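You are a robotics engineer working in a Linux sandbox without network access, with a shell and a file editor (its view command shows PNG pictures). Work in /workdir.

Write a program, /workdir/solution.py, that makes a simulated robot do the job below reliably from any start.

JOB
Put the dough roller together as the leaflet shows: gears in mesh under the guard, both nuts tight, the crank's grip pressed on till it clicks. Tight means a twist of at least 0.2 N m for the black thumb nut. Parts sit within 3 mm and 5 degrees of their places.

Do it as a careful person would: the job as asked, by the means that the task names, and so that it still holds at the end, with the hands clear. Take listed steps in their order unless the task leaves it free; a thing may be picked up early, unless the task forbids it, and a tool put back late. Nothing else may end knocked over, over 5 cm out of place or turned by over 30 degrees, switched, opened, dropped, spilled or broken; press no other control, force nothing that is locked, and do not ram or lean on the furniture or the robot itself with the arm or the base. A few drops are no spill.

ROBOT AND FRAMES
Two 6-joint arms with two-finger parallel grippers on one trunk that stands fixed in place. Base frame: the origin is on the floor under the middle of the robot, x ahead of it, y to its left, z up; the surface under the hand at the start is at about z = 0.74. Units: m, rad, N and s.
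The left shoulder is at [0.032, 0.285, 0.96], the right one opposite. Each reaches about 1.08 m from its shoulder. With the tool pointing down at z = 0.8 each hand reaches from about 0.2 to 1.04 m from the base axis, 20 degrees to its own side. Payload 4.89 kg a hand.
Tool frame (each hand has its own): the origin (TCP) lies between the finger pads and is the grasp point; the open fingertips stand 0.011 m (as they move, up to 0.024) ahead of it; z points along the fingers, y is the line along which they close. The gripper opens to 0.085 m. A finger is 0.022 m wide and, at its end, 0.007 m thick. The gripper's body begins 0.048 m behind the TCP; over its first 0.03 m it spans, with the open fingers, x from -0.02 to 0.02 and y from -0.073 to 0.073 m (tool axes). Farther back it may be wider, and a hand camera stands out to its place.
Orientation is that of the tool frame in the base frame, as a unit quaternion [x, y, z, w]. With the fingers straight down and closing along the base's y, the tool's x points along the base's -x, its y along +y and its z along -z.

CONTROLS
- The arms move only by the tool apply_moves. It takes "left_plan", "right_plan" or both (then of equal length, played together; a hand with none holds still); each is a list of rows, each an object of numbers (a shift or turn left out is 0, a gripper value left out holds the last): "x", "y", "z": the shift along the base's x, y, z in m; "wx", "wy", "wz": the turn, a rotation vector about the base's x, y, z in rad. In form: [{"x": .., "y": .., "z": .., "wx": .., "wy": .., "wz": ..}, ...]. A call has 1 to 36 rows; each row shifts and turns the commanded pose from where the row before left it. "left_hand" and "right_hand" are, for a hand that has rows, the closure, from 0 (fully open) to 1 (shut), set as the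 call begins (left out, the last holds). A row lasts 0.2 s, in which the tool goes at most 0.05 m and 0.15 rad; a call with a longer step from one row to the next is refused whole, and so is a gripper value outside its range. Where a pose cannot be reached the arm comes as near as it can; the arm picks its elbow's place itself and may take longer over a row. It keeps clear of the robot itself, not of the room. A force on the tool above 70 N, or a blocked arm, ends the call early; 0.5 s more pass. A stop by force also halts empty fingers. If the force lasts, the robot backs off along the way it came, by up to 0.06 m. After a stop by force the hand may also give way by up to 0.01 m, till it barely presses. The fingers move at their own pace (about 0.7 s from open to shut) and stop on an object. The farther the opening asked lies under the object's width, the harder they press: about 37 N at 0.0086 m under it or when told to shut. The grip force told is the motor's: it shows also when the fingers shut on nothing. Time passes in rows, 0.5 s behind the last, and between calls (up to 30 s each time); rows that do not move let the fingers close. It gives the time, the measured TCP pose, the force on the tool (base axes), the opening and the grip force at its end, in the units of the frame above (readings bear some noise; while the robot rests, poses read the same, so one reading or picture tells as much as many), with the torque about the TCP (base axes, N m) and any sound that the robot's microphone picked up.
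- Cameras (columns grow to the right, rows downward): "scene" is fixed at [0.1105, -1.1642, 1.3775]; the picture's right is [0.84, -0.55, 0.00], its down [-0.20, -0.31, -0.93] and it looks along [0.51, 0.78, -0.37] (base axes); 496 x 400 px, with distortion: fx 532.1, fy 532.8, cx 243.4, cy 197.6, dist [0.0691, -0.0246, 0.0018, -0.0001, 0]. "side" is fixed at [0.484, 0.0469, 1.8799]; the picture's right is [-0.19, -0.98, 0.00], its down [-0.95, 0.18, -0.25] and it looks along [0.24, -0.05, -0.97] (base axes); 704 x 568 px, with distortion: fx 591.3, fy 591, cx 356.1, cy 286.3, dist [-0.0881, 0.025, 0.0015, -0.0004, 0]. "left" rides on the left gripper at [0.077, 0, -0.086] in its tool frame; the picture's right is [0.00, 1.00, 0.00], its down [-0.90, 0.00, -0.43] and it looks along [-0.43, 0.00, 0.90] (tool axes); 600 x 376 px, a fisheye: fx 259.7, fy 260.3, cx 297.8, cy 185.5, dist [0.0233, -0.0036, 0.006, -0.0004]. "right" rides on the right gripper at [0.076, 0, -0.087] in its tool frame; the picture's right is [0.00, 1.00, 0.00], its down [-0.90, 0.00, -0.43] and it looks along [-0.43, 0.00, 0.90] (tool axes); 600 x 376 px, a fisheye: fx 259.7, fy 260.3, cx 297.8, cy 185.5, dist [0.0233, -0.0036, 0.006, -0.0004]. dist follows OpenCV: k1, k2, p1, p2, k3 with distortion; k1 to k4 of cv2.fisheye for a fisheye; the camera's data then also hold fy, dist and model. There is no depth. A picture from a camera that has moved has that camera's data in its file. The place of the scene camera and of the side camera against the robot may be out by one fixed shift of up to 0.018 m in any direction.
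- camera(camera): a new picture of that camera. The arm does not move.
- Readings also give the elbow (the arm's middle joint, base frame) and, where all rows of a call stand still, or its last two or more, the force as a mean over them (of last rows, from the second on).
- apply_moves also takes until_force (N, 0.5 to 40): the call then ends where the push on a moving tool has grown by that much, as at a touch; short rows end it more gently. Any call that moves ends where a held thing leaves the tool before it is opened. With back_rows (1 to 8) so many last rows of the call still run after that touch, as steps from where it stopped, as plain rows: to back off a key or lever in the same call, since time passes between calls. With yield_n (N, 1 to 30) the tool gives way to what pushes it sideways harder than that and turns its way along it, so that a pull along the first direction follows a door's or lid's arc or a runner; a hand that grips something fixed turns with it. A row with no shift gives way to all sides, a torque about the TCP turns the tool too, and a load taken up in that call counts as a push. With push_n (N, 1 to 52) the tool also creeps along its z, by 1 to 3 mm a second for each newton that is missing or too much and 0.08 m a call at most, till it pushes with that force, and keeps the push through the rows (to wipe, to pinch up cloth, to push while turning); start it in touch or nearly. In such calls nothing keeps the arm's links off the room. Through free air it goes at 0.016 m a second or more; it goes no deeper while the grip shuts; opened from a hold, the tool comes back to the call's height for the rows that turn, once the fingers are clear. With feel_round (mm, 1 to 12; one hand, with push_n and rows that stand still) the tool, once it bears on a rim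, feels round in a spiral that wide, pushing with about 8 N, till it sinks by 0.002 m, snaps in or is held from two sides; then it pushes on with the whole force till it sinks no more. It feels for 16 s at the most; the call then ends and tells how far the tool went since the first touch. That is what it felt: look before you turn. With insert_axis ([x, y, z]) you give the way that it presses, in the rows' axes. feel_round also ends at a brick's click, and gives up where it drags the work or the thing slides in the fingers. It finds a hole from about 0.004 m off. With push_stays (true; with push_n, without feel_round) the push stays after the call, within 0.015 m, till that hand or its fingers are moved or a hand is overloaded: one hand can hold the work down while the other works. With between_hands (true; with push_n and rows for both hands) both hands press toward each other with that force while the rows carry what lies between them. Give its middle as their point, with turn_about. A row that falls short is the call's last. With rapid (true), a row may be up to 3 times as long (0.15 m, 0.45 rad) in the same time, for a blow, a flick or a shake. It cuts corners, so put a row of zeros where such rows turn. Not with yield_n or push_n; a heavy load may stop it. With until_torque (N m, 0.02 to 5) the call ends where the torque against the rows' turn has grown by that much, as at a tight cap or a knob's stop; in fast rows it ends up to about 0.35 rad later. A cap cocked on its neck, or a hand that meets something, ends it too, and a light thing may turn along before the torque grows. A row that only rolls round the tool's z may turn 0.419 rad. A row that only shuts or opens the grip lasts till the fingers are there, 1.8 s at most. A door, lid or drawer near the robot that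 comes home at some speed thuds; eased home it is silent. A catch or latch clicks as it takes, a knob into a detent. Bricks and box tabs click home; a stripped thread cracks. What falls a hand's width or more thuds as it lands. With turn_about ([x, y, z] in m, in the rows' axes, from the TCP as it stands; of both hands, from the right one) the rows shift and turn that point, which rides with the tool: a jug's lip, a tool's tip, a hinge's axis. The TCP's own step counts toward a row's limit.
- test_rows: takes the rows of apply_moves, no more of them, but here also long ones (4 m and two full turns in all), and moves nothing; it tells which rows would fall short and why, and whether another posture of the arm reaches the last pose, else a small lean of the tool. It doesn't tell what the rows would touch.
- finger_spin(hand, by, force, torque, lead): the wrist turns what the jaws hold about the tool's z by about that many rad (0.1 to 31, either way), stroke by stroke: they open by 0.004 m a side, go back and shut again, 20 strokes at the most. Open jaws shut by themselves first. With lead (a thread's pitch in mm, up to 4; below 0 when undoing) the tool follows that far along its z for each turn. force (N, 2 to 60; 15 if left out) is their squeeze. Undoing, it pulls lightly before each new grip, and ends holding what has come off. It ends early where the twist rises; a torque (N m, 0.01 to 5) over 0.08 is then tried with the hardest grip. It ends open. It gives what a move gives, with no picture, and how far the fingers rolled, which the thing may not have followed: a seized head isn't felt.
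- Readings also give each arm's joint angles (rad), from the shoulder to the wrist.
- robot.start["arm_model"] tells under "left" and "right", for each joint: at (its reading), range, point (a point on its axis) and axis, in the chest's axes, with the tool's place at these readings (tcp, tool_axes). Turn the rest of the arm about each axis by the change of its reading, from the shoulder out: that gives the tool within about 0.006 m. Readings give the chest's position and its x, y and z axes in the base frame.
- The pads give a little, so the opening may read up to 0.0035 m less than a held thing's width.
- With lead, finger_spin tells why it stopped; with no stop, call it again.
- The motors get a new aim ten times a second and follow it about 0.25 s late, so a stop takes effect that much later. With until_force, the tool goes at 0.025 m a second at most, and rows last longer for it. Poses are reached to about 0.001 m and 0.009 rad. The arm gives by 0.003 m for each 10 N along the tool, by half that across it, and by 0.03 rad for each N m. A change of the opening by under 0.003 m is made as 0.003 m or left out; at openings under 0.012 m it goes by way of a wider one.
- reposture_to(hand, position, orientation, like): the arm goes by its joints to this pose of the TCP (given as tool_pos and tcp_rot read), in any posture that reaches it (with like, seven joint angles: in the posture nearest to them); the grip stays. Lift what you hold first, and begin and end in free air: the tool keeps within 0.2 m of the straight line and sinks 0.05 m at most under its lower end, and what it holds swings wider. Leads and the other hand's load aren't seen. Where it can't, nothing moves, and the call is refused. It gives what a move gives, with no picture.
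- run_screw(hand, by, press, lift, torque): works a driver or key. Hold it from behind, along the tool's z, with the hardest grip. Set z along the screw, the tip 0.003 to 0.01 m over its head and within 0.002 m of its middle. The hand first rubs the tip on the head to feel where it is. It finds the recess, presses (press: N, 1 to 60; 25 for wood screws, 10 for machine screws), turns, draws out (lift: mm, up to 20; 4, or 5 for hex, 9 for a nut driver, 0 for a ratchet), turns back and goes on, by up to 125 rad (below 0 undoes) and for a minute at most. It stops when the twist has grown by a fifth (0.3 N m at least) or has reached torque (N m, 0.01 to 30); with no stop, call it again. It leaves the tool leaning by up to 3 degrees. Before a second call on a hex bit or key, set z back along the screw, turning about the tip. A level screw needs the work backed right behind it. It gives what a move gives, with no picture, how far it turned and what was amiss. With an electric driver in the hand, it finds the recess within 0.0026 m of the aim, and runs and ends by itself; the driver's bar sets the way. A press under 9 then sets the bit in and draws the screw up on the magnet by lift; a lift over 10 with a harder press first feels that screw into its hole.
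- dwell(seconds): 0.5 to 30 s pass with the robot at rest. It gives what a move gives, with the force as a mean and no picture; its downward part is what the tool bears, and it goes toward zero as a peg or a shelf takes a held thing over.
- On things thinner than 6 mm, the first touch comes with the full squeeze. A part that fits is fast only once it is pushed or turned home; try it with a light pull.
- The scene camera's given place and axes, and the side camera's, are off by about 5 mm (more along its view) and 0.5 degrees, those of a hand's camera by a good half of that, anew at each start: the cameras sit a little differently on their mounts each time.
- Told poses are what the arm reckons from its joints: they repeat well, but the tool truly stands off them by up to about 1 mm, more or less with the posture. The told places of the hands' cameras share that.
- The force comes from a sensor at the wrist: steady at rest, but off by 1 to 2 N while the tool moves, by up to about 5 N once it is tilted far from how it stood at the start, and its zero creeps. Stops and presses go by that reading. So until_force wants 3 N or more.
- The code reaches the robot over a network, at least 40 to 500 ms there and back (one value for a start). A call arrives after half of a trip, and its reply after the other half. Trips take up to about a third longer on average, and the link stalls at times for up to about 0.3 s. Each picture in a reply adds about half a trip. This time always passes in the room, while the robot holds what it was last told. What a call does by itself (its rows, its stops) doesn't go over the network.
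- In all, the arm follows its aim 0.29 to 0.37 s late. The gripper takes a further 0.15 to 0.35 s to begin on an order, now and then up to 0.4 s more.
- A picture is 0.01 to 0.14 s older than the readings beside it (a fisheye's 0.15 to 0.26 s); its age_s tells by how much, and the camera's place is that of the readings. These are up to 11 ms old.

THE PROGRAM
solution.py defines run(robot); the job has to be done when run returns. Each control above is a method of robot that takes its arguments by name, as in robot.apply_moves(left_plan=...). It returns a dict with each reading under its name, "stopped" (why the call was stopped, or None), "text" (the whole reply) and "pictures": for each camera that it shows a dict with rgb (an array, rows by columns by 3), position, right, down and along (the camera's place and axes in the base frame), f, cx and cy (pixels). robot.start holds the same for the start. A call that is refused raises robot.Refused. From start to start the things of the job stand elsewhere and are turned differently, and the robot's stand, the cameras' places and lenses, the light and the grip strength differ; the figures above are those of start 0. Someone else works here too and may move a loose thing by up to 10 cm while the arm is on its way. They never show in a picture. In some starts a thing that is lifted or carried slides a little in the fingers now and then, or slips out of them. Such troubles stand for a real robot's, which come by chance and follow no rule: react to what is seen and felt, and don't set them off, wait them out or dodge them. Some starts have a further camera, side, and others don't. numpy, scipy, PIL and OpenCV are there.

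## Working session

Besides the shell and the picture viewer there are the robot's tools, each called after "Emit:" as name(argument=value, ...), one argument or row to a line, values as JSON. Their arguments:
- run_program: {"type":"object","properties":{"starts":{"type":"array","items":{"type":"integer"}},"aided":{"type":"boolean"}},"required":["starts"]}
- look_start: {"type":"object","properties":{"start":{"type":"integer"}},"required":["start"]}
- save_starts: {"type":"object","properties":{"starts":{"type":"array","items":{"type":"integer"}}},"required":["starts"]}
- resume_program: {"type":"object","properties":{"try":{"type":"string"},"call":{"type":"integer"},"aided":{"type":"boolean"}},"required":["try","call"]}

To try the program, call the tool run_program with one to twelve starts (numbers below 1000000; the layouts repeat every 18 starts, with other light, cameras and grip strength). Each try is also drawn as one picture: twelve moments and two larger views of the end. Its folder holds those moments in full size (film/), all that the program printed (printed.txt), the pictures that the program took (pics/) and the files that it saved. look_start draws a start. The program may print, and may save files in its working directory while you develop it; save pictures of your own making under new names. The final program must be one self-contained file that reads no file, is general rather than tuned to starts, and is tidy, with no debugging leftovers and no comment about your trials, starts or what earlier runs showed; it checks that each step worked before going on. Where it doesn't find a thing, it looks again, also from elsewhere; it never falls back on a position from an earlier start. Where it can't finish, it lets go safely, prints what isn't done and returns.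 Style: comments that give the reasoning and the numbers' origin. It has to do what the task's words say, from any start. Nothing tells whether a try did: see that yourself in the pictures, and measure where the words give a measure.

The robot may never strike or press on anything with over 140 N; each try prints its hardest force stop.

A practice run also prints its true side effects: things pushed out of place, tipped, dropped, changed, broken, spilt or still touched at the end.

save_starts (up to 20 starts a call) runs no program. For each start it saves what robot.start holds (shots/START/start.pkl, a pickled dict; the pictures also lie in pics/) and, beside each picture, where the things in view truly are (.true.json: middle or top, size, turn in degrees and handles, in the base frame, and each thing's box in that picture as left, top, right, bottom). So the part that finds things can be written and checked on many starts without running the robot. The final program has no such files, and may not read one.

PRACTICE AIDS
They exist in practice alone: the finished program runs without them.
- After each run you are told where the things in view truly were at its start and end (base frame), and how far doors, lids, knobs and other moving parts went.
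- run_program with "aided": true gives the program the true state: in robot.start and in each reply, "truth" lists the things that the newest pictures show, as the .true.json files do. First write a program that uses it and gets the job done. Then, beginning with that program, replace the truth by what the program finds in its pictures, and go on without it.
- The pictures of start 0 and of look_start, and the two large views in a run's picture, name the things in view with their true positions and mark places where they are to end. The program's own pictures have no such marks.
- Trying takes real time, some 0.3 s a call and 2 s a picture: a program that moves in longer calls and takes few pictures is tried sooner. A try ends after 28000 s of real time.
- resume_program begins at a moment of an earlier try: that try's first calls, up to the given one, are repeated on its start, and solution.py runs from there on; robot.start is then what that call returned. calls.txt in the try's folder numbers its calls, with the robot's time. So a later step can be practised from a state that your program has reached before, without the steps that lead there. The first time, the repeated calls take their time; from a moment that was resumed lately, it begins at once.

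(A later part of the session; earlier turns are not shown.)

```bash
cd /workdir; cat src/j_world* src/m_eyes*
```

```text
# ---------------------------------------------------------------------------------------------
# What is where
# ---------------------------------------------------------------------------------------------

class Thing:
    def __init__(self, kind, T, quality=1.0, lead=0.0):
        """quality and lead are what refine() made of the views that showed it."""
        self.kind, self.pose, self.quality, self.lead = kind, T, quality, lead
        # Its pose in the frame's axes, once it has been fitted.
        self.seat = None
        # Whether it has fallen, and so may lie askew.
        self.fallen = False

    @property
    def middle(self):
        return apply(self.pose, self.kind.shape.middle)

    @property
    def points(self):
        """Some points on its surface and inside it."""
        return apply(self.pose, np.r_[self.kind.spheres[:, :3], self.kind.patches[0][1]])


class World:
    """The things on the table, as last seen."""

    # Where things are looked for, from (x, y) to (x, y): a little more than the arms can reach.
    AREA = (0.15, -0.8), (1.25, 0.85)

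    def __init__(self):
        self.kinds, self.things = Kinds(), []
        # Until the leaflet, the tallest thing, is found, it may be anywhere beyond the shoulders.
        self.unseen = [(Shape([box(290, 1300, -1000, 1000, 0, 275)], step=500), shift(z=FLOOR))]
        # The lines (normal and offset) round that part of the table on which things were seen to stand.
        self.bounds = None

    def all(self, kind):
        return [thing for thing in self.things if thing.kind is kind]

    @property
    def frame(self):
        return self.all(self.kinds.frame)[0]

    @property
    def fitted(self):
        return [thing for thing in self.things if thing.seat is not None]

    @property
    def loose(self):
        return [thing for thing in self.things if thing.seat is None and thing.kind not in self.kinds.fixtures]

    def items(self, *without):
        return [(thing.kind.shape, thing.pose) for thing in self.things if thing not in without]

    def move(self, thing, T):
        """Notes a new pose; the frame takes along what is fitted to it."""
        thing.pose = T
        if thing.kind is self.kinds.frame:
            for part in self.fitted:
                part.pose = T @ part.seat
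        elif thing.seat is not None:
            thing.seat = inverse(self.frame.pose) @ T

    def mark_bounds(self):
        corners = np.concatenate([apply(T, shape.corners) for shape, T in self.items()])
        self.bounds = ConvexHull(corners[:, :2]).equations

    def inland(self, points):
        """How far points lie within the bounds."""
        return -(points[..., :2] @ self.bounds[:, :2].T + self.bounds[:, 2]).max(-1)

    def off_frame(self, point):
        """The level distance of a point from the frame's base."""
        middle, half = self.frame.kind.shape.boxes[0]
        return np.linalg.norm(np.maximum(np.abs(apply(inverse(self.frame.pose), point) - middle) - half, 0)[:2])

    def ground(self, points, without):
        """The height over the table of the frame's base or the board that lies at each point, else 0."""
        heights = np.zeros(len(points))
        for thing in self.things:
            if thing.kind in (self.kinds.frame, self.kinds.rack, self.kinds.board) and thing not in without:
                middle, half = thing.kind.shape.boxes[0]
                heights[(np.abs(apply(inverse(thing.pose), points) - middle) < half)[:, :2].all(1)] = 2 * half[2]
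        return heights

    def dropped(self, thing):
        """The pose at which a thing would first meet something if it sank straight down."""
        points, others = apply(thing.pose, thing.kind.spheres[:, :3]), self.items(thing)
        for down in np.arange(2 * MM, 1, 2 * MM):
            # Fits are tight, so a graze does not count.
            if sunk(points - down * EZ, others) > 1.5 * MM:
                break
        return moved(thing.pose, (2 * MM - down) * EZ)

    def search(self, kind, overhead, rests, count, without=(), hints=(), fallen=False):
        """Things of this kind that are not yet known, as the views show them, the best first."""
        others, off = self.items(*without), 12 if kind.shape.radius > 0.2 else 8
        lifts, tilts = [0], [np.zeros(3)]
        if fallen:
            # What has fallen may lie or lean on the flat things, or have stayed up on the machine.
            lifts += [0.012, 0.024] + [kind.footing(T) - FLOOR - sag for T in hints for sag in (0, 0.02)
                                       if kind.footing(T) > FLOOR + 0.05]
            tilts += [min(0.45, 0.014 / kind.shape.radius) * axis for axis in (EX, -EX, EY, -EY)]

        def supported(points, rest):
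            return points + EZ * self.ground(points, without)[:, None] * (kind.footing(rest) < MM)

        def free(points):
            gaps = [shape.distance(apply(inverse(T), points)) for shape, T in others]
            return np.min(gaps + [np.ones(len(points))], 0) > 0.3 * np.ptp(kind.shape.corners, axis=0).min()

        proposals = []
        for lift in lifts:
            found = [(score, pose(T[:3, :3], supported(T[None, :3, 3], rest)[0])) for rest in shift(z=lift) @ rests
                     for score, T in overhead.proposals(kind, rest, count, lambda at: free(supported(at, rest)))]
            proposals += sorted(found, key=lambda proposal: -proposal[0])[:count // 2 if lift else count]
        proposals += [(proposals[0][0] if proposals else 1.0, T) for T in hints]
        ranked, middle = [], shift(*kind.shape.middle)
        for score, T in proposals:
            views = best_views(kind, T, overhead.views, others, 5)
            for tilt in tilts if views else ():
                start = twisted(T @ middle, np.r_[0, 0, 0, tilt]) @ inverse(middle)
                thing = Thing(kind, *refine(kind, start, views, others, off, rests, 6 if fallen else 0.15))
                # What is nearly hidden would be borne out by any one edge.
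                thing.quality *= ramp(max(view.share_shown(kind.shape, thing.pose, others) for view in views), 0.2, 0.4)
                ranked.append((thing.quality * np.sqrt(score), thing))
        # A fit may end on a better find, or on a part of the same look that is known already.
        rollers = self.kinds.drive, self.kinds.top
        things, twins = [], [thing for thing in self.things if thing not in without
                             and thing.kind in (rollers if kind in rollers else (kind,))]
        for _, thing in sorted(ranked, key=lambda pair: -pair[0]):
            if all(np.linalg.norm(thing.middle - other.middle) > 0.02 for other in things + twins):
                things.append(thing)
        return things


# ---------------------------------------------------------------------------------------------
# Looking
# ---------------------------------------------------------------------------------------------

class Eyes:
    """Finds the things, and measures them from close by."""

    # Each hand's looks over its own half of the table: x, |y|, and the tool's lean and roll.
    SURVEY = ((0.42, 0.42, 0, 0), (0.62, 0.46, 0, -70), (0.78, 0.38, 15, -130),
              (0.78, 0.1, 15, 140), (0.62, 0.12, 0, 60), (0.42, 0.1, 0, 0))
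    # At this height the fingers pass well over the leaflet.
    SURVEY_HEIGHT = 1.12
    # Shares of a kind's clarity: above SURE it is the real thing, below DOUBTFUL it is not,
    # and from close by LIKELY is enough.
    SURE, LIKELY, DOUBTFUL = 0.75, 0.6, 0.4

    def __init__(self, arms, world, mover):
        self.arms, self.world, self.mover, self.kinds = arms, world, mover, world.kinds

    def _survey(self, attempt):
        views = []
        for hand, (x, y, lean, roll) in itertools.product(HANDS, self.SURVEY):
            tool = shift(x, -y, self.SURVEY_HEIGHT) @ turn(EY, -lean) @ turn(EZ, -roll - 70 * attempt) @ DOWN
            with contextlib.suppress(Setback):
                self.mover.go(hand, MIRROR[hand] @ tool @ MIRROR[hand])
                views.append(self.mover.look(hand))
        return views

    def _beside_frame(self, attempt):
        """Steep views of the table on both sides of the frame, each time from somewhat elsewhere."""
        views = []
        for side, (x, y) in itertools.product((1, -1), ((-0.12, 0.18), (-0.1, 0.42), (0.14, 0.42), (0.14, 0.18))):
            target = self.world.frame.pose[:3, 3] + (x, side * (y + 0.08 * (attempt % 2)), 0)
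            with contextlib.suppress(Setback):
                views.append(self.mover.look_at(target, 0.38, (70 - 10 * attempt, 85), unlike=views[-1:],
                                                through=self.world.things))
        return views

    def views_of(self, thing, count, distance, elevations, hands=HANDS, unlike=()):
        """Views of a thing by one hand, each from another side."""
        views = []
        through = [thing] + self.world.fitted * (thing is self.world.frame)
        for _ in range(count):
            views.append(self.mover.look_at(thing.middle, distance, elevations, hands, [*unlike, *views], through))
            hands = (views[0].name,)
        return views

    def get_bearings(self):
        """Finds frame and leaflet, and calibrates the cameras on the frame. Returns the views."""
        world, unseen = self.world, self.world.unseen
        for attempt in range(3):
            world.things, world.unseen = [], unseen
            self.arms.mounts.update({hand: np.eye(4) for hand in HANDS})
            views = self._survey(attempt)
            for kind in (self.kinds.frame, self.kinds.leaflet):
                found = world.search(kind, Overhead(views, FLOOR, *world.AREA), [kind.first_rest], 4)
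                world.things += [thing for thing in found[:1] if thing.quality > self.DOUBTFUL * kind.clarity]
            # A leaflet that three surveys do not show is not in the arms' way.
            if world.all(self.kinds.frame) and (world.all(self.kinds.leaflet) or attempt == 2):
                frame, world.unseen = world.frame, []
                close = [view for hand in HANDS[::-1] for view in self.views_of(frame, 6, 0.33, (40, 60, 80), (hand,))]
                frame.pose = calibrate(frame.kind.shape, frame.pose, close, world.items(frame), self.arms.mounts)
                qualities = [judge(frame.kind, frame.pose, [view], world.items(frame))[0] for view in close]
                if np.percentile(qualities, 20) > self.LIKELY * frame.kind.clarity:
                    return views + close
        raise Setback("the frame is nowhere to be seen")

    def take_stock(self, views):
        """Finds all loose parts, and the boards that some of them lie on."""
        world, kinds = self.world, self.kinds
        for attempt in range(4):
            views = views[-24:] + (self._survey(attempt) if attempt == 2 else []) + self._beside_frame(attempt)
            overhead = Overhead(views, FLOOR, *world.AREA)
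            for kind, count in kinds.stock:
                # Only the tall guard topples by itself; for the others that is a late resort.
                rests = [kind.first_rest] + (kind.rests if kind is kinds.guard or attempt > 1 else [])
                tries = count + 6 + 25 * attempt
                for thing in world.search(kind, overhead, rests, tries) if len(world.all(kind)) < count else ():
                    if len(world.all(kind)) < count and thing.quality > self.DOUBTFUL * kind.clarity:
                        world.things.append(thing)
                        if thing.quality < self.SURE * kind.clarity and not self._confirm(thing, rests):
                            world.things.remove(thing)
            missing = [kind.name for kind, count in kinds.stock if len(world.all(kind)) < count]
            if not missing:
                self._tell_rollers(views)
                self._find_boards(overhead)
                world.mark_bounds()
                return
        raise Setback("not found: " + ", ".join(missing))

    def _tell_rollers(self, views):
        """The drive roller is the one that shows more of a hexagon beyond its shaft."""
        def lead(thing):
            others = self.world.items(thing)
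            best = best_views(thing.kind, thing.pose, views, others, 8)
            drive, top = (judge(kind, thing.pose, best, others)[1] for kind in (self.kinds.drive, self.kinds.top))
            return drive - top
        max(self.world.all(self.kinds.top), key=lead).kind = self.kinds.drive

    def _find_boards(self, overhead):
        """The boards are mostly hidden, so the parts on them hint at where they are."""
        world, kinds = self.world, self.kinds
        drive, top, plate = (grounded(world.all(kind)[0].pose) for kind in (kinds.drive, kinds.top, kinds.plate))
        hints = {kinds.rack: [T @ shift(y=y) for T in (drive, top) for y in (-0.036, 0.036)],
                 kinds.board: [plate @ S @ shift(0.045) for S in kinds.plate.turns]}
        for kind, poses in hints.items():
            world.things += world.search(kind, overhead, [kind.first_rest], 2, hints=map(grounded, poses))[:1]

    def _close_views(self, thing):
        return self.views_of(thing, 2, 0.25 + 0.6 * thing.kind.shape.radius, (50, 70))

    def _confirm(self, thing, rests):
        try:
            return self.measure(thing, self._close_views(thing), 8, rests)
        except Setback:
            return False

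    def measure(self, thing, views, off, rests=None):
        """Fits a thing that lies on the table, within off (mm); tells whether the views bear it out."""
        kind, T, rests = thing.kind, thing.pose, rests or [thing.kind.first_rest, *thing.kind.rests]
        if thing is self.world.frame:
            T, rests = grounded(T), ()
        # Earlier views count for no more than one good new one, in case they were misread.
        T, quality, lead = refine(kind, T, views, self.world.items(thing), off, rests,
                                  4 if thing.fallen else 0.15, min(thing.lead, 30))
        if quality > self.LIKELY * kind.clarity:
            self.world.move(thing, T)
            thing.lead = lead
            if thing.fallen:
                self._lay_flat(thing, views, quality)
        return quality > self.LIKELY * kind.clarity

    def _lay_flat(self, thing, views, quality):
        """A few views leave a fallen part's height and tilt loose. It lies flat, if that matches about as well."""
        kind, others = thing.kind, self.world.items(thing)
        flat = kind.laid(thing.pose, FLOOR + self.world.ground(thing.middle[None], [thing])[0])
        distance, angle = kind.misfit(flat, thing.pose)
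        if distance < 4 * MM and angle < 12:
            flat = fit(kind.shape, flat, views, others, (2, 2, 0.15, 0.15, 0.15, 4), (2, 1))
            L('  flat', round(distance * 1e3, 1), round(angle, 1), round(judge(kind, flat, views, others)[0] / quality, 2))  #DBG
            fits_in = sunk(apply(flat, kind.spheres[:, :3]), others) < 2.5 * MM
            if fits_in and judge(kind, flat, views, others)[0] > 0.9 * quality:
                self.world.move(thing, flat)

    def _gone(self, thing, views):
        """Whether a thing is missing from its place, as far as the views show that place well."""
        kind, others = thing.kind, self.world.items(thing)
        points = apply(thing.pose, some(kind.patches[0][1], 20))
        views = [view for view in views if view.worth > 0.7 and view.pixels_per_metre(thing.middle) > 600
                 and view.free(points, others).mean() > 0.7]
        return bool(views) and refine(kind, thing.pose, views, others, 3)[1] < self.DOUBTFUL * kind.clarity

    def inspect(self, thing):
        """Measures a thing from close by, and finds whatever has been moved in its neighbourhood."""
        views = [] if thing.fallen else self._close_views(thing)
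        if thing.fallen or not self.measure(thing, views, 8):
            views = self.find_again(thing)
        if thing.kind in (self.kinds.drive, self.kinds.top):
            rolls = np.arange(0, 360 / len(thing.kind.turns), 7.5)
            thing.pose = fit_roll(thing.kind, thing.pose, views, self.world.items(thing), rolls)
        for other in [self.world.frame, *self.world.loose]:
            if other is not thing and self._gone(other, views):
                with contextlib.suppress(Setback):
                    self.find_again(other)

    def find_again(self, thing):
        """Looks for a thing round its last place, then everywhere. Returns close views of it."""
        world, kind, last = self.world, thing.kind, thing.pose
        without, views, thing.lead = [thing] + world.fitted * (thing is world.frame), [], 0

        def search(views, reach):
            area = (thing.middle[:2] - reach, thing.middle[:2] + reach) if reach else world.AREA
            found = world.search(kind, Overhead(views, FLOOR, *area), [kind.first_rest, *kind.rests], 8, without,
                                 [thing.pose], thing.fallen)
            return [other.pose for other in found if other.quality > self.DOUBTFUL * kind.clarity]

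        for attempt in range(4):
            if attempt < 2:
                with contextlib.suppress(Setback):
                    views += self.views_of(thing, 3, 0.36, (60, 75, 88), unlike=views)
            else:
                views = self._survey(attempt) + self._beside_frame(attempt - 2)
            # If the first search was in vain, the part may have been knocked askew.
            thing.fallen |= attempt > 0 and thing is not world.frame
            for T in search(views, 0.3 * (attempt < 2))[:3]:
                world.move(thing, T)
                with contextlib.suppress(Setback):
                    close = self._close_views(thing)
                    if thing.fallen:
                        # Only from close by does it show which of its sides a small part has come to lie on.
                        thing.pose = (search(close + views, kind.shape.radius + 0.05) + [T])[0]
                    if self.measure(thing, close, 8):
                        return close
                world.move(thing, last)
        raise Missing(f"the {kind.name} is nowhere to be seen")

    def hexagon_roll(self):
        """How far (degrees) the drive roller is turned from having a flat of its hexagon on top."""
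        world, shape, views = self.world, Shape(hexagon(), step=1), []
        drive, rolls, supports = world.all(self.kinds.drive)[0], np.arange(-30, 30, 1.5), 0
        for distance in (0.19, 0.21, 0.23):
            target = apply(world.frame.pose @ DRIVE_SEAT, shape.middle + (-0.008, 0, 0))
            views.append(self.mover.look_at(target, distance, (30, 45, 60), unlike=views, through=[drive]))
            # Each view has its own small error of place, so only the turns are pooled.
            self.locate_frame(views[-1])
            others, seat = world.items(drive), world.frame.pose @ DRIVE_SEAT
            poses = [fit(shape, seat @ turn(EX, roll), views[-1:], others, (1.5, 1, 1, 0.01, 0.3, 0.3),
                         (2, 1.5, 1, 0.7), seat[:3, :3]) for roll in rolls]
            supports += np.array([edge_support(shape, T, views[-1], others)[0].sum() for T in poses])
        return rolls[ndimage.gaussian_filter1d(supports, 2, mode="wrap").argmax()]

    def locate_frame(self, view):
        """Corrects the frame's pose to what this camera sees from this posture."""
        frame = self.world.frame
        others = self.world.items(frame)
        samples = len(view.visible_edges(frame.kind.shape, frame.pose, others)[0])
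        # Its height and level give by as much as the arm's told pose may be off.
        give = 1.5, 1.5, 0.7, 0.07, 0.07, 0.3
        T = fit(frame.kind.shape, grounded(frame.pose), [view], others, give, (3, 2, 1, 0.7))
        matches = judge(frame.kind, T, [view], others)[0] > self.DOUBTFUL * frame.kind.clarity
        # Of some 1000 edge samples, a few do for a correction; it takes more to show that it has gone.
        if samples > 200 and not matches:
            raise Setback("the frame is not where it was")
        if samples > 60 and matches:
            self.world.move(frame, T)

    def _fit_held(self, hand, views):
        """The held part's quality and pose in the views, and whether it may have slid in the fingers."""
        (thing, in_hand), tool = self.mover.loads[hand], views[0].tool
        kind, others = thing.kind, self.world.items(thing) + [self.mover.gripper(hand)]
        pads = shift(z=finger_lead(views[0].opening) - 0.01)
        pivot = (inverse(in_hand) @ pads)[:3, 3]

        def fitted(start, give, reaches):
            T = fit(kind.shape, tool @ start, views, others, give, reaches, tool[:3, :3], pivot)
            score = sum(credit(kind, T, view, others) for view in views)
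            return score, judge(kind, T, views, others)[0] / kind.clarity, T

        # Between the pads it can shift and swing, but hardly go across them. Only two views fix all of that.
        give = (2, 0.5, 0.7, 1, 2, 1) if len(views) == 1 else (3, 1, 3, 1.5, 5, 1.5)
        score, quality, T = fitted(in_hand, give, (3, 2, 1, 0.7))
        slides = [pads @ at(x, 0, z) @ turn(EY, swing) @ inverse(pads)
                  for x, z, swing in itertools.product((-6, 0, 6), (0, 5, 10), (-10, 0, 10))]
        rivals, around = [], tool @ in_hand
        # A long slide is followed from one best find to the next.
        for _ in range(3):
            rivals += [fitted(slide @ inverse(tool) @ around, (3, 0.5, 3, 1, 6, 1), (4, 3, 2, 1, 0.7))
                       for slide in slides]
            last, (best, _, around) = around, max(rivals, key=lambda rival: rival[0])
            if best < score + 10 or kind.misfit(last, around)[0] < 5 * MM:
                break
        _b = max(rivals, key=lambda rival: rival[0])  #DBG
        # With more freedom a fit is always a little better; a slide has to be clearly so by both measures.
        better = [rival for rival in rivals if rival[1] > quality + 0.08]
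        plain = [rival for rival in better if rival[0] > score + 10 + 0.05 * abs(score)]
        _b = max(plain or better or [_b], key=lambda rival: rival[0]); L('  HELD', len(views), round(score), round(_b[0]), 'SLID' * bool(plain) or 'doubt' * bool(better), np.r_[1e3, 1e3, 1e3, 57.3, 57.3, 57.3] * (twist_between(T @ shift(*kind.shape.middle), _b[2] @ shift(*kind.shape.middle)) @ np.kron(np.eye(2), tool[:3, :3])), round(quality, 2), round(_b[1], 2))  #DBG
        _, quality, T = max(plain, key=lambda rival: rival[0], default=(score, quality, T))
        return quality, T, bool(better)

    def _side_view(self, hand, view, bound_for):
        """The other hand's picture of what this one holds. Its camera is aligned on the frame as the
        first view shows that, so that the errors of both arms drop out."""
        frame, thing = self.world.frame, self.mover.loads[hand][0]
        points = apply(thing.pose, thing.kind.spheres[:, :3])
        postures = joints_for(hand, np.array([view.tool, bound_for]))
        side = self.mover.look_at(points, 0.2, (20, 35, 50), (OTHER[hand],), [view] * 3, [thing], postures)
        if unit(side.camera[:3, 3] - thing.middle) @ unit(view.camera[:3, 3] - thing.middle) > 0.85:
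            raise Setback("the side view is too like the first")
        others = self.world.items(frame) + [self.mover.gripper(hand)]
        T = fit(frame.kind.shape, frame.pose, [side], others, (2, 2, 2, 0.15, 0.15, 0.3), (4, 3, 2, 1, 0.7))
        if judge(frame.kind, T, [side], others)[0] < self.DOUBTFUL * frame.kind.clarity:
            raise Setback("the side view does not show the frame")
        L('  side', side.n, (side.camera[:3, 3] - thing.middle) @ frame.pose[:3, :3] * 1e3, np.r_[1e3, 1e3, 1e3, 57.3, 57.3, 57.3] * twist_between(frame.pose, T))  #DBG
        side.slack = inverse(side.camera) @ frame.pose @ inverse(T) @ side.camera
        return side

    def locate_held(self, hand, view, bound_for=None, twice=False):
        """Corrects the pose of the held part in the hand: it may have slid or swung between the pads.

        The hand's own camera cannot tell much about shifts along its line of sight. So if asked, or in
        doubt, the other hand looks too, clear of the tool's way to the pose that it is bound_for."""
        thing, _ = self.mover.loads[hand]
        quality, T, slid = self._fit_held(hand, [view])
        if bound_for is not None and (twice or slid or quality < self.LIKELY):
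            with contextlib.suppress(Setback):
                quality, T, _ = self._fit_held(hand, [view, self._side_view(hand, view, bound_for)])
        if quality < self.DOUBTFUL:
            raise Setback(f"the {thing.kind.name} does not sit in the hand as it should")
        thing.pose = T
        self.mover.loads[hand] = thing, inverse(view.tool) @ T

    def crank_roll(self, crank, view):
        """How far (degrees) the crank, which sits on its hexagon, is turned from hanging straight down."""
        frame, others = self.world.frame.pose, self.world.items(crank)
        known = roll_of(inverse(frame) @ crank.pose)
        rivals = [fit(crank.kind.shape, frame @ crank_seat(known + by), [view], others, (0.5, 0.3, 0.3, 4, 0.2, 0.2),
                      (3, 2, 1, 0.7), frame[:3, :3], (0, 0, 0)) for by in range(-9, 10, 3)]
        rolls = np.array([roll_of(inverse(frame) @ T) for T in rivals])
        qualities, weights = np.array([judge(crank.kind, T, [view], others) for T in rivals]).T
        L('  crank', round(known, 1), rolls, weights, qualities.max() / crank.kind.clarity)  #DBG
        # A view that hardly shows the crank's arm changes nothing.
        best = (weights - 0.5 * np.abs(rolls - known)).argmax()
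        return rolls[best] if qualities[best] > self.LIKELY * crank.kind.clarity and weights[best] > 10 else known

    def refutes(self, view, thing):
        """Whether many edges that the view ought to show of a thing are missing, even some millimetres off."""
        shape, others = thing.kind.shape, self.world.items(thing)
        T = fit(shape, thing.pose, [view], others, (2, 2, 2, 1, 1, 1), (4, 3, 2, 1))
        return (edge_support(shape, T, view, others)[0] - 0.4).sum() < -30

    def view_of_fitted(self, thing, unlike):
        """A close view of the uppermost piece of a fitted part, from another side than the views in unlike."""
        corners = apply(thing.pose, thing.kind.shape.corners)
        target = np.r_[thing.middle[:2], corners[:, 2].max()]
        # Low views show a part's height best, but the hand cannot come down to those near the table.
        elevations = (25, 40) if target[2] > FLOOR + 0.1 else (40, 55, 75)
        return self.mover.look_at(target, 0.24, elevations, unlike=unlike, through=[thing])

    def locate_fitted(self, thing, view, seats):
        """Fits a part on the frame, starting from each of the seats; notes the best pose and returns its quality."""
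        frame, others = self.world.frame.pose, self.world.items(thing)
        rivals = [frame @ seat for seat in seats]
        # The second fit lets a rival get all the way from a seat that is some millimetres off.
        for reaches in ((3, 2, 1), (1.5, 1, 0.7)):
            rivals = [fit(thing.kind.shape, T, [view], others, (1, 1, 1, 3, 1, 1), reaches, frame[:3, :3])
                      for T in rivals]
        qualities, weights = np.array([judge(thing.kind, T, [view], others) for T in rivals]).T
        # The first seat is the expected one: another has to be clearly better, the more so if it is turned.
        turns = np.array([gap_between(seat, seats[0])[1] for seat in seats])
        best = (weights - 3 * (np.arange(len(seats)) > 0) - turns).argmax()
        self.world.move(thing, rivals[best])
        # A pose that is nearly hidden may match well by chance.
        return qualities[best] * ramp(weights[best], 0, 12)
```

```bash
cd /workdir; cat src/q_job*
```

```text
# ---------------------------------------------------------------------------------------------
# The job
# ---------------------------------------------------------------------------------------------

class Job:
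    ATTEMPTS = 12
    # The push (N) at which a loose fit counts as blocked or as seated. Parts slide in the fingers at 19 N.
    SEATING_FORCE = 8.0
    # Half as much again as the job asks for, as the wrist's reading errs by some hundredths (N m).
    NUT_TORQUE = 0.3
    # Push fits take up to 45 N, but the machine slides over the table at about 26 N unless it is held down.
    PRESSING_FORCE, HOLDING_FORCE = 50.0, 30.0
    # How far a part may be from its seat: what the job allows, less the error of the measurement.
    SEAT_DISTANCE, SEAT_ANGLE = 2.5 * MM, 4.0
    # The crank may hang so far (degrees) from straight down: at its grip that makes 2 mm.
    CRANK_ANGLE = 1.7

    def __init__(self, robot):
        self.arms, self.world = Arms(robot), World()
        self.kinds, self.mover = self.world.kinds, Mover(self.arms, self.world)
        self.eyes = Eyes(self.arms, self.world, self.mover)
        self.handler = Handler(self.arms, self.world, self.mover, self.eyes)
        self.places = leaflet_places(self.kinds)
        self.crank_place, self.grip_place = self.places[-2:]
        self.tight_nuts = []
        # How far (degrees) the shaft lags behind the crank, from the play in the socket and in its seats.
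        self.crank_lag = 6.0

    def fast(self, place):
        """Whether a part needs no more screwing or pressing. The grip is the only one that snaps."""
        if place is self.grip_place:
            return any("snap" in sound or "click" in sound for sound in self.arms.sounds)
        return place.kind is not self.kinds.nut or place in self.tight_nuts

    def undone(self):
        return [place.name + " (not fast)" * place.filled for place in self.places
                if not (place.filled and self.fast(place))]

    def work(self):
        self.prepare()
        self.persist(Siting(self.handler, self.places).arrange)
        for place in self.places:
            self.persist(self.do, place)
        self.persist(self.review)

    def finish(self):
        """Sets down what is still held, and takes the hands clear."""
        with contextlib.suppress(Setback):
            self.handler.empty_hands()
        for hand in HANDS:
            with contextlib.suppress(Setback):
                if self.handler.keeps(hand):
                    self.handler.let_go(hand)
                self.mover.park(hand)

    def persist(self, step, *arguments):
        """Repeats a step after a setback, with empty hands and the frame measured anew."""
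        used = 0
        while True:
            try:
                if used:
                    self.handler.empty_hands()
                    self.eyes.inspect(self.world.frame)
                return step(*arguments)
            except Setback as setback:
                used += setback.weight
                if used >= self.ATTEMPTS:
                    raise

    def prepare(self):
        for hand in HANDS:
            rise = max(0, Eyes.SURVEY_HEIGHT - self.arms.aim[hand][2, 3])
            self.arms.slide(hand, moved(self.arms.aim[hand], rise * EZ), 0.04)
        self.eyes.take_stock(self.eyes.get_bearings())

    def do(self, place):
        """One step of the leaflet, from wherever an earlier attempt has left it."""
        if place is self.grip_place and place.thing is not None:
            # The crank sits loosely on its hexagon, so a failed attempt with the grip may have taken it off.
            self.do(self.crank_place)
        hand = None if place.filled else self.fill(place)
        # The hand that has let go of a tall part sees it too steeply to tell how high it stands.
        self.check(place, [self.mover.look(hand)] if hand and place.kind.shape.high[2] < 0.1 else [])
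        if not self.fast(place):
            self.check(place, [self.mover.look(self.press_grip() if place is self.grip_place else self.tighten(place))])
        if not self.fast(place):
            if place.kind is self.kinds.nut:
                # So many turns would have taken it home: it is cocked or upside down, and has to come off.
                place.thing.seat, place.thing.fallen = None, True
            raise Setback(f"the {place.kind.name} is not fast")
        if place is self.grip_place:
            self.straighten()

    def review(self):
        """A last look at the parts that the nuts do not lock in, as a hand may have brushed them since."""
        kinds, views = self.kinds, self.eyes.views_of(self.world.frame, 3, 0.33, (40, 60))
        for place in self.places:
            if not place.filled:
                self.do(place)
            elif place.kind in (kinds.guard, kinds.table, kinds.crank, kinds.grip):
                self.check(place, views, assurance=0.5)

    def start_of(self, thing, place):
        """The stop at which a part is taken. One that is stuck on its way in comes out the same way."""
        frame, items = self.world.frame.pose, self.world.items(thing)
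        if thing is place.thing and place.engaged(frame):
            return Stop(thing.kind, thing.pose, items, (place.way - place.offset(frame)) @ frame[:3, :3].T)
        return taking_stop(thing, items)

    def fill(self, place):
        """Brings a part to its place, setting it down and taking it anew if need be. Returns the last hand, if any."""
        world = self.world
        if place is self.crank_place and not place.engaged(world.frame.pose):
            # The drive roller turns by some degrees as it settles into its seats.
            place.seat = crank_seat(self.eyes.hexagon_roll())
        if place.thing is None:
            goal = place.stop(world.frame.pose, world.items())
            place.thing = min((thing for thing in world.loose if thing.kind is place.kind),
                              key=lambda thing: plan_carries(self.start_of(thing, place), [goal])[0])
        thing = place.thing
        for _ in range(7):
            self.eyes.inspect(thing)
            if place is self.grip_place and place.engaged(world.frame.pose, place.rest + self.SEAT_DISTANCE):
                # It is on its pin after all, and a pull on it would take the crank off the shaft.
                thing.seat, thing.fallen = inverse(world.frame.pose) @ thing.pose, False
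                return None
            start, goal = self.start_of(thing, place), place.stop(world.frame.pose, world.items(thing))
            carry = self.handler.plan(thing, start, goal)
            if carry is None:
                self.make_room(thing, place)
                continue
            _, stop, h, j = carry
            self.handler.take(thing, start, h, j)
            if stop is goal:
                self.fit_in(place, HANDS[h], *goal.choice(h, j))
                return HANDS[h]
            self.handler.set_down(HANDS[h], stop)
        raise Setback(f"the {thing.kind.name} does not come to lie as it should")

    def make_room(self, thing, place):
        """Sets aside a loose part that bars this one's way to its place. If there is none, or none
        that can be set aside, the part itself is pushed to a more open spot."""
        world, frame = self.world, self.world.frame.pose
        spots = np.array([thing.middle, (frame @ place.seat)[:3, 3]])[:, :2]
        gaps = {other: np.linalg.norm(spots - other.middle[:2], axis=1).min() - other.kind.shape.radius
                for other in world.loose if other is not thing}
        near = [other for other in sorted(gaps, key=gaps.get) if gaps[other] < 0.2]
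        room = Shape([box(-120, 120, -120, 120, 0, 100)], step=500)
        for count, other in enumerate(near, 1):
            items = world.items(thing, *near[:count])
            if self.handler.plan(thing, taking_stop(thing, items), place.stop(frame, items)):
                if self.handler.set_aside(other, [(room, shift(x, y, FLOOR)) for x, y in spots]):
                    return
                break
        self.handler.nudge(thing)

    def fit_in(self, place, hand, target, play):
        """Lines the held part up by sight, puts it home and lets go."""
        # The variant of the seat, under the part's symmetry, that the plan chose.
        variant = inverse(self.world.frame.pose @ place.seat) @ target

        def tool_for(off, twist=offset()):
            seat = moved(twisted(place.seat, twist), off)
            return self.world.frame.pose @ seat @ variant @ inverse(self.mover.loads[hand][1])

        self.mover.go(hand, tool_for(place.way[0]))
        self.arms.sounds.clear()
        try:
            self.line_up(place, hand, functools.partial(tool_for, place.way[0]), tool_for(0))
            self.handler.guarded(hand, tool_for(place.way[1]))
            self.enter(place, hand, tool_for)
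        except Setback:
            if self.handler.keeps(hand):
                self.mover.troubles.append(tool_for(0))
                self.back_out(place, hand)
            raise
        try:
            self.mover.park(OTHER[hand])
            if place.kind is self.kinds.nut:
                self.screw(place, hand)
            if place is self.crank_place:
                view = self.mover.look(hand)
                self.eyes.locate_frame(view)
                self.follow_crank(view)
                self.mover.loads[hand] = place.thing, inverse(view.tool) @ place.thing.pose
                self.hang_crank(hand)
        finally:
            self.handler.release(hand, play)
            place.thing.seat = inverse(self.world.frame.pose) @ place.thing.pose

    def back_out(self, place, hand):
        """Draws a held part straight off its place, far enough that no end of it stays caught if it has swung."""
        thing, in_hand = self.mover.loads[hand]
        frame, tool = self.world.frame.pose, self.arms.aim[hand]
        thing.pose = tool @ in_hand
        rest = max(place.way[0] @ place.out, place.way[-1] @ place.out + 0.025) - place.offset(frame) @ place.out
        self.arms.slide(hand, moved(tool, max(rest, 0) * frame[:3, :3] @ place.out), 0.005)

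    def line_up(self, place, hand, wanted, home, twice=False):
        """Measures frame and part in one picture, and moves the tool to the pose that wanted() then gives.
        The other hand may look too; it keeps clear of this one's way home."""
        for count in range(3):
            view = self.mover.look(hand)
            self.eyes.locate_frame(view)
            self.eyes.locate_held(hand, view, home, twice and count == 0)
            in_hand = self.mover.loads[hand][1]
            slide, swing = gap_between(in_hand @ place.kind.grasps[self.handler.grasps[hand]], np.eye(4))
            # Beyond this the pads have too little of it to push it home.
            if slide > 0.016 or swing > 15:
                raise Setback(f"the {place.kind.name} has slid too far in the fingers")
            if place is self.grip_place:
                self.follow_crank(view)
                if self.eyes.refutes(view, self.crank_place.thing):
                    raise Setback("the crank is not on its shaft")
            corners = apply(in_hand, place.kind.shape.corners)
            miss = np.abs(apply(wanted(), corners) - apply(view.tool, corners)).max()
            stopped = miss > 0.25 * MM and self.arms.settle(hand, wanted(), corners[:, 2].max())
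            if stopped:
                raise Setback(stopped)
            if miss < 2 * MM:
                return

    def enter(self, place, hand, tool_for):
        """Feels the part in from the last point of its way. Where it is blocked, it looks from the
        side too, and then tries beside. Level fits lie across the own camera's view, so they always do."""
        for count, twist in enumerate(itertools.chain([offset()] * 2, itertools.islice(place.tries, 8))):
            self.line_up(place, hand, functools.partial(tool_for, place.way[-1], twist), tool_for(0),
                         twice=count > 0 or place.out[2] < 0.5)
            self.arms.slide(hand, tool_for(-3 * MM * place.out, twist), 1 * MM, until_force=self.SEATING_FORCE)
            if not self.handler.holds(hand):
                raise Setback(f"the {place.kind.name} has slipped")
            # The arm gives under the push, and the stop leaves the tool where it barely presses.
            short = (self.arms.tool(hand) - tool_for(0, twist))[:3, 3] @ self.world.frame.pose[:3, :3] @ place.out
            L('  enter', twist[:4] * 1e3, round(short * 1e3, 1))  #DBG
            if short < place.rest + self.SEAT_DISTANCE:
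                return
            # Somewhat farther back than before, as the part may have swung in the fingers.
            self.arms.slide(hand, tool_for(place.way[-1] + 0.01 * place.out, twist), 0.004)
        raise Setback(f"the {place.kind.name} does not go in")

    def screw(self, place, hand):
        """Runs a nut down its stud until it is tight. One call of the control makes up to five turns."""
        for _ in range(6):
            stopped = self.arms.call("finger_spin", [hand], hand=hand, by=31, lead=1.0, torque=self.NUT_TORQUE)
            L('  screw', (inverse(self.world.frame.pose @ place.seat) @ self.arms.tool(hand) @ self.mover.loads[hand][1])[:3, 3] * 1e3)  #DBG
            if "rose to the torque" in str(stopped):
                self.tight_nuts.append(place)
            if stopped:
                break
        self.mover.loads[hand] = place.thing, inverse(self.arms.tool(hand)) @ self.world.frame.pose @ place.seat

    @contextlib.contextmanager
    def gripping(self, place):
        """For as long as this lasts, a hand holds a fitted part where it sits."""
        thing, liking = place.thing, functools.partial(place.liking, self.world.frame.pose)
        stop = Stop(thing.kind, thing.pose, self.world.items(thing), (), liking).shun(self.mover.wariness)
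        cost, h, j = stop.cheapest()
        if not np.isfinite(cost):
            raise Setback(f"no hand can turn the {thing.kind.name}")
        self.handler.take(thing, stop, h, j)
        try:
            yield HANDS[h]
        finally:
            self.handler.release(HANDS[h], stop.choice(h, j)[1])
            self.world.move(thing, thing.pose)

    def tighten(self, place):
        """Goes on with a nut that is on its stud but not yet tight. Returns the hand."""
        with self.gripping(place) as hand:
            self.screw(place, hand)
        return hand

    def note_roll(self, roll):
        """Notes how far (degrees) the crank is turned from hanging straight down, which sets the grip's place too."""
        crank, grip = self.crank_place, self.grip_place
        crank.seat, grip.seat = crank_seat(roll), crank_seat(roll) @ GRIP_ON_CRANK
        self.world.move(crank.thing, self.world.frame.pose @ crank.seat)

    def follow_crank(self, view):
        self.note_roll(self.eyes.crank_roll(self.crank_place.thing, view))

    def hang_crank(self, hand):
        """Turns the crank, and the rollers with it, until it hangs straight down as in the leaflet."""
        frame, tool, roll = self.world.frame.pose, self.arms.aim[hand], roll_of(self.crank_place.seat)
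        if abs(roll) > self.CRANK_ANGLE:
            beyond = -roll - self.crank_lag * np.sign(roll)
            turns = np.r_[np.linspace(0, beyond, 15), np.linspace(beyond, -roll, 4)]
            self.arms.follow({hand: [frame @ round_drive(by) @ inverse(frame) @ tool for by in turns]})
            self.note_roll(0)
            # Turning may work the crank off its hexagon by a millimetre or two.
            self.arms.slide(hand, moved(self.arms.aim[hand], 3 * MM * frame[:3, 0]), MM, until_force=self.SEATING_FORCE)

    def straighten(self):
        """The press may have turned the crank a little; it is turned back by its grip."""
        for _ in range(4):
            roll = roll_of(self.crank_place.seat)
            if abs(roll) > self.CRANK_ANGLE:
                with self.gripping(self.grip_place) as hand:
                    self.hang_crank(hand)
                self.check(self.grip_place, [self.mover.look(hand)])
                # What is left of the turn tells by how much the lag was misjudged.
                self.crank_lag = np.clip(self.crank_lag + np.sign(roll) * roll_of(self.crank_place.seat), 2, 12)

    def check(self, place, views, assurance=0.0):
        """Makes sure that a part sits at its place. The views' evidence adds to the assurance
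        that there already is: one clear view is enough, else more are taken from other sides."""
        thing, frame, expected = place.thing, self.world.frame, place.thing.seat
        allowed = self.SEAT_DISTANCE + (0 if self.fast(place) else place.rest)
        views, sightings = list(views), [(0.0, expected)]
        for count in range(len(views) + 4):
            if count == len(views):
                views.append(self.eyes.view_of_fitted(thing, views))
            self.eyes.locate_frame(views[count])
            # Once the grip is on, it shows the crank's turn far better than the thin arm does.
            if place is self.crank_place and not self.grip_place.filled:
                self.follow_crank(views[count])
            quality = self.eyes.locate_fitted(thing, views[count], place.likely_seats(expected)) / thing.kind.clarity
            if place is self.grip_place and quality > Eyes.SURE:
                _, y, z = apply(inverse(frame.pose @ DRIVE_SEAT), thing.middle)
                self.note_roll(np.degrees(np.arctan2(y, -z)))
            distance, angle = thing.kind.misfit(thing.seat, place.seat)
            # A wrong pose still reaches a quality of about 0.3.
            if distance < allowed and angle < self.SEAT_ANGLE:
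                assurance += max(0, quality - 0.3)
            else:
                assurance -= max(0, quality - 0.5)
                sightings.append((quality, thing.seat))
            if assurance > 0.6:
                return
            self.world.move(thing, frame.pose @ expected)
        quality, seat = max(sightings, key=lambda sighting: sighting[0])
        thing.pose, thing.seat, thing.fallen = frame.pose @ seat, None, quality < Eyes.SURE
        raise Setback(f"the {thing.kind.name} does not sit at its place")

    def pressing_poses(self):
        """The hand that pushes on the grip, its tool pose, and the other hand's on the machine, or None."""
        frame, items, plans = self.world.frame.pose, self.world.items(), []
        for hand in HANDS:
            push = pressing_stop(frame, self.grip_place.thing.pose, items).shun(self.mover.wariness).only(hand)
            cost, _, j = push.cheapest()
            if np.isfinite(cost):
                tool = push.pose @ PUSH.grasps[j]
                hold = Stop(HOLD_DOWN, frame, items).shun(self.mover.wariness).only(OTHER[hand], joints_for(hand, tool))
                effort, _, k = hold.cheapest()
                plans.append((cost + min(effort, 10), hand, tool, frame @ HOLD_DOWN.grasps[k] if effort < 10 else None))
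        if not plans:
            raise Setback("no hand can push on the grip")
        return min(plans, key=lambda plan: plan[0])[1:]

    @contextlib.contextmanager
    def holding_down(self, hand, tool):
        """For as long as this lasts, the hand's shut fingertips press the machine to the table."""
        self.arms.open_to(hand, 0)
        self.mover.go(hand, tool @ shift(z=-Stop.RUN_IN), alone=False)
        try:
            self.handler.guarded(hand, tool)
            self.arms.follow({hand: [tool]}, rest=12, push_n=self.HOLDING_FORCE, push_stays=True)
            yield
        finally:
            self.handler.withdraw(hand, 0)
            self.arms.aim[hand] = self.arms.tool(hand)
            self.mover.park(hand)

    def press_grip(self):
        """Pushes on the grip's end with the shut fingertips, as their friction is too weak for
        the fit, in small steps until it has clicked. Returns the hand."""
        arms, inward = self.arms, self.world.frame.pose[:3, 0]
        hand, tool, hold = self.pressing_poses()
        before = moved(tool, -PUSH_RUN * inward)
        self.mover.park(OTHER[hand])
        arms.open_to(hand, 0)
        self.mover.go(hand, before @ shift(z=-Stop.RUN_IN))
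        try:
            self.handler.guarded(hand, before)
            with contextlib.nullcontext() if hold is None else self.holding_down(OTHER[hand], hold):
                idle = arms.force(hand)
                arms.slide(hand, moved(tool, 0.016 * inward), 1.5 * MM, until_force=6)
                # Each step adds some 2.5 N. Two more follow the click, to take the grip fully home.
                # The tool gives way by 5 mm at most; if it goes farther, the machine slides.
                touch, extra = arms.tool(hand), 2
                for _ in range(30):
                    L('  push', round((idle - arms.force(hand)) @ inward, 1), (arms.tool(hand) - tool)[:3, 3] @ self.world.frame.pose[:3, :3] * 1e3, arms.force(OTHER[hand]), self.fast(self.grip_place))  #DBG
                    extra -= self.fast(self.grip_place)
                    if (extra < 0 or (idle - arms.force(hand)) @ inward > self.PRESSING_FORCE
                            or (arms.tool(hand) - touch)[:3, 3] @ inward > 0.012):
                        break
                    arms.slide(hand, moved(arms.aim[hand], 1.2 * MM * inward))
                arms.slide(hand, before, 0.004)
        finally:
            arms.slide(hand, before, 0.004)
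            self.handler.withdraw(hand, 0.05)
        return hand


def run(robot):
    job = Job(robot)
    try:
        job.work()
    # The lookup and value errors are those of a picture or a plan with nothing usable in it.
    except (Setback, LookupError, ValueError) as reason:
        print(f"Stopped: {reason}. Not done: {', '.join(job.undone()) or 'the last look at the whole'}.")
    else:
        print("The dough roller is put together.")
    finally:
        job.finish()
```

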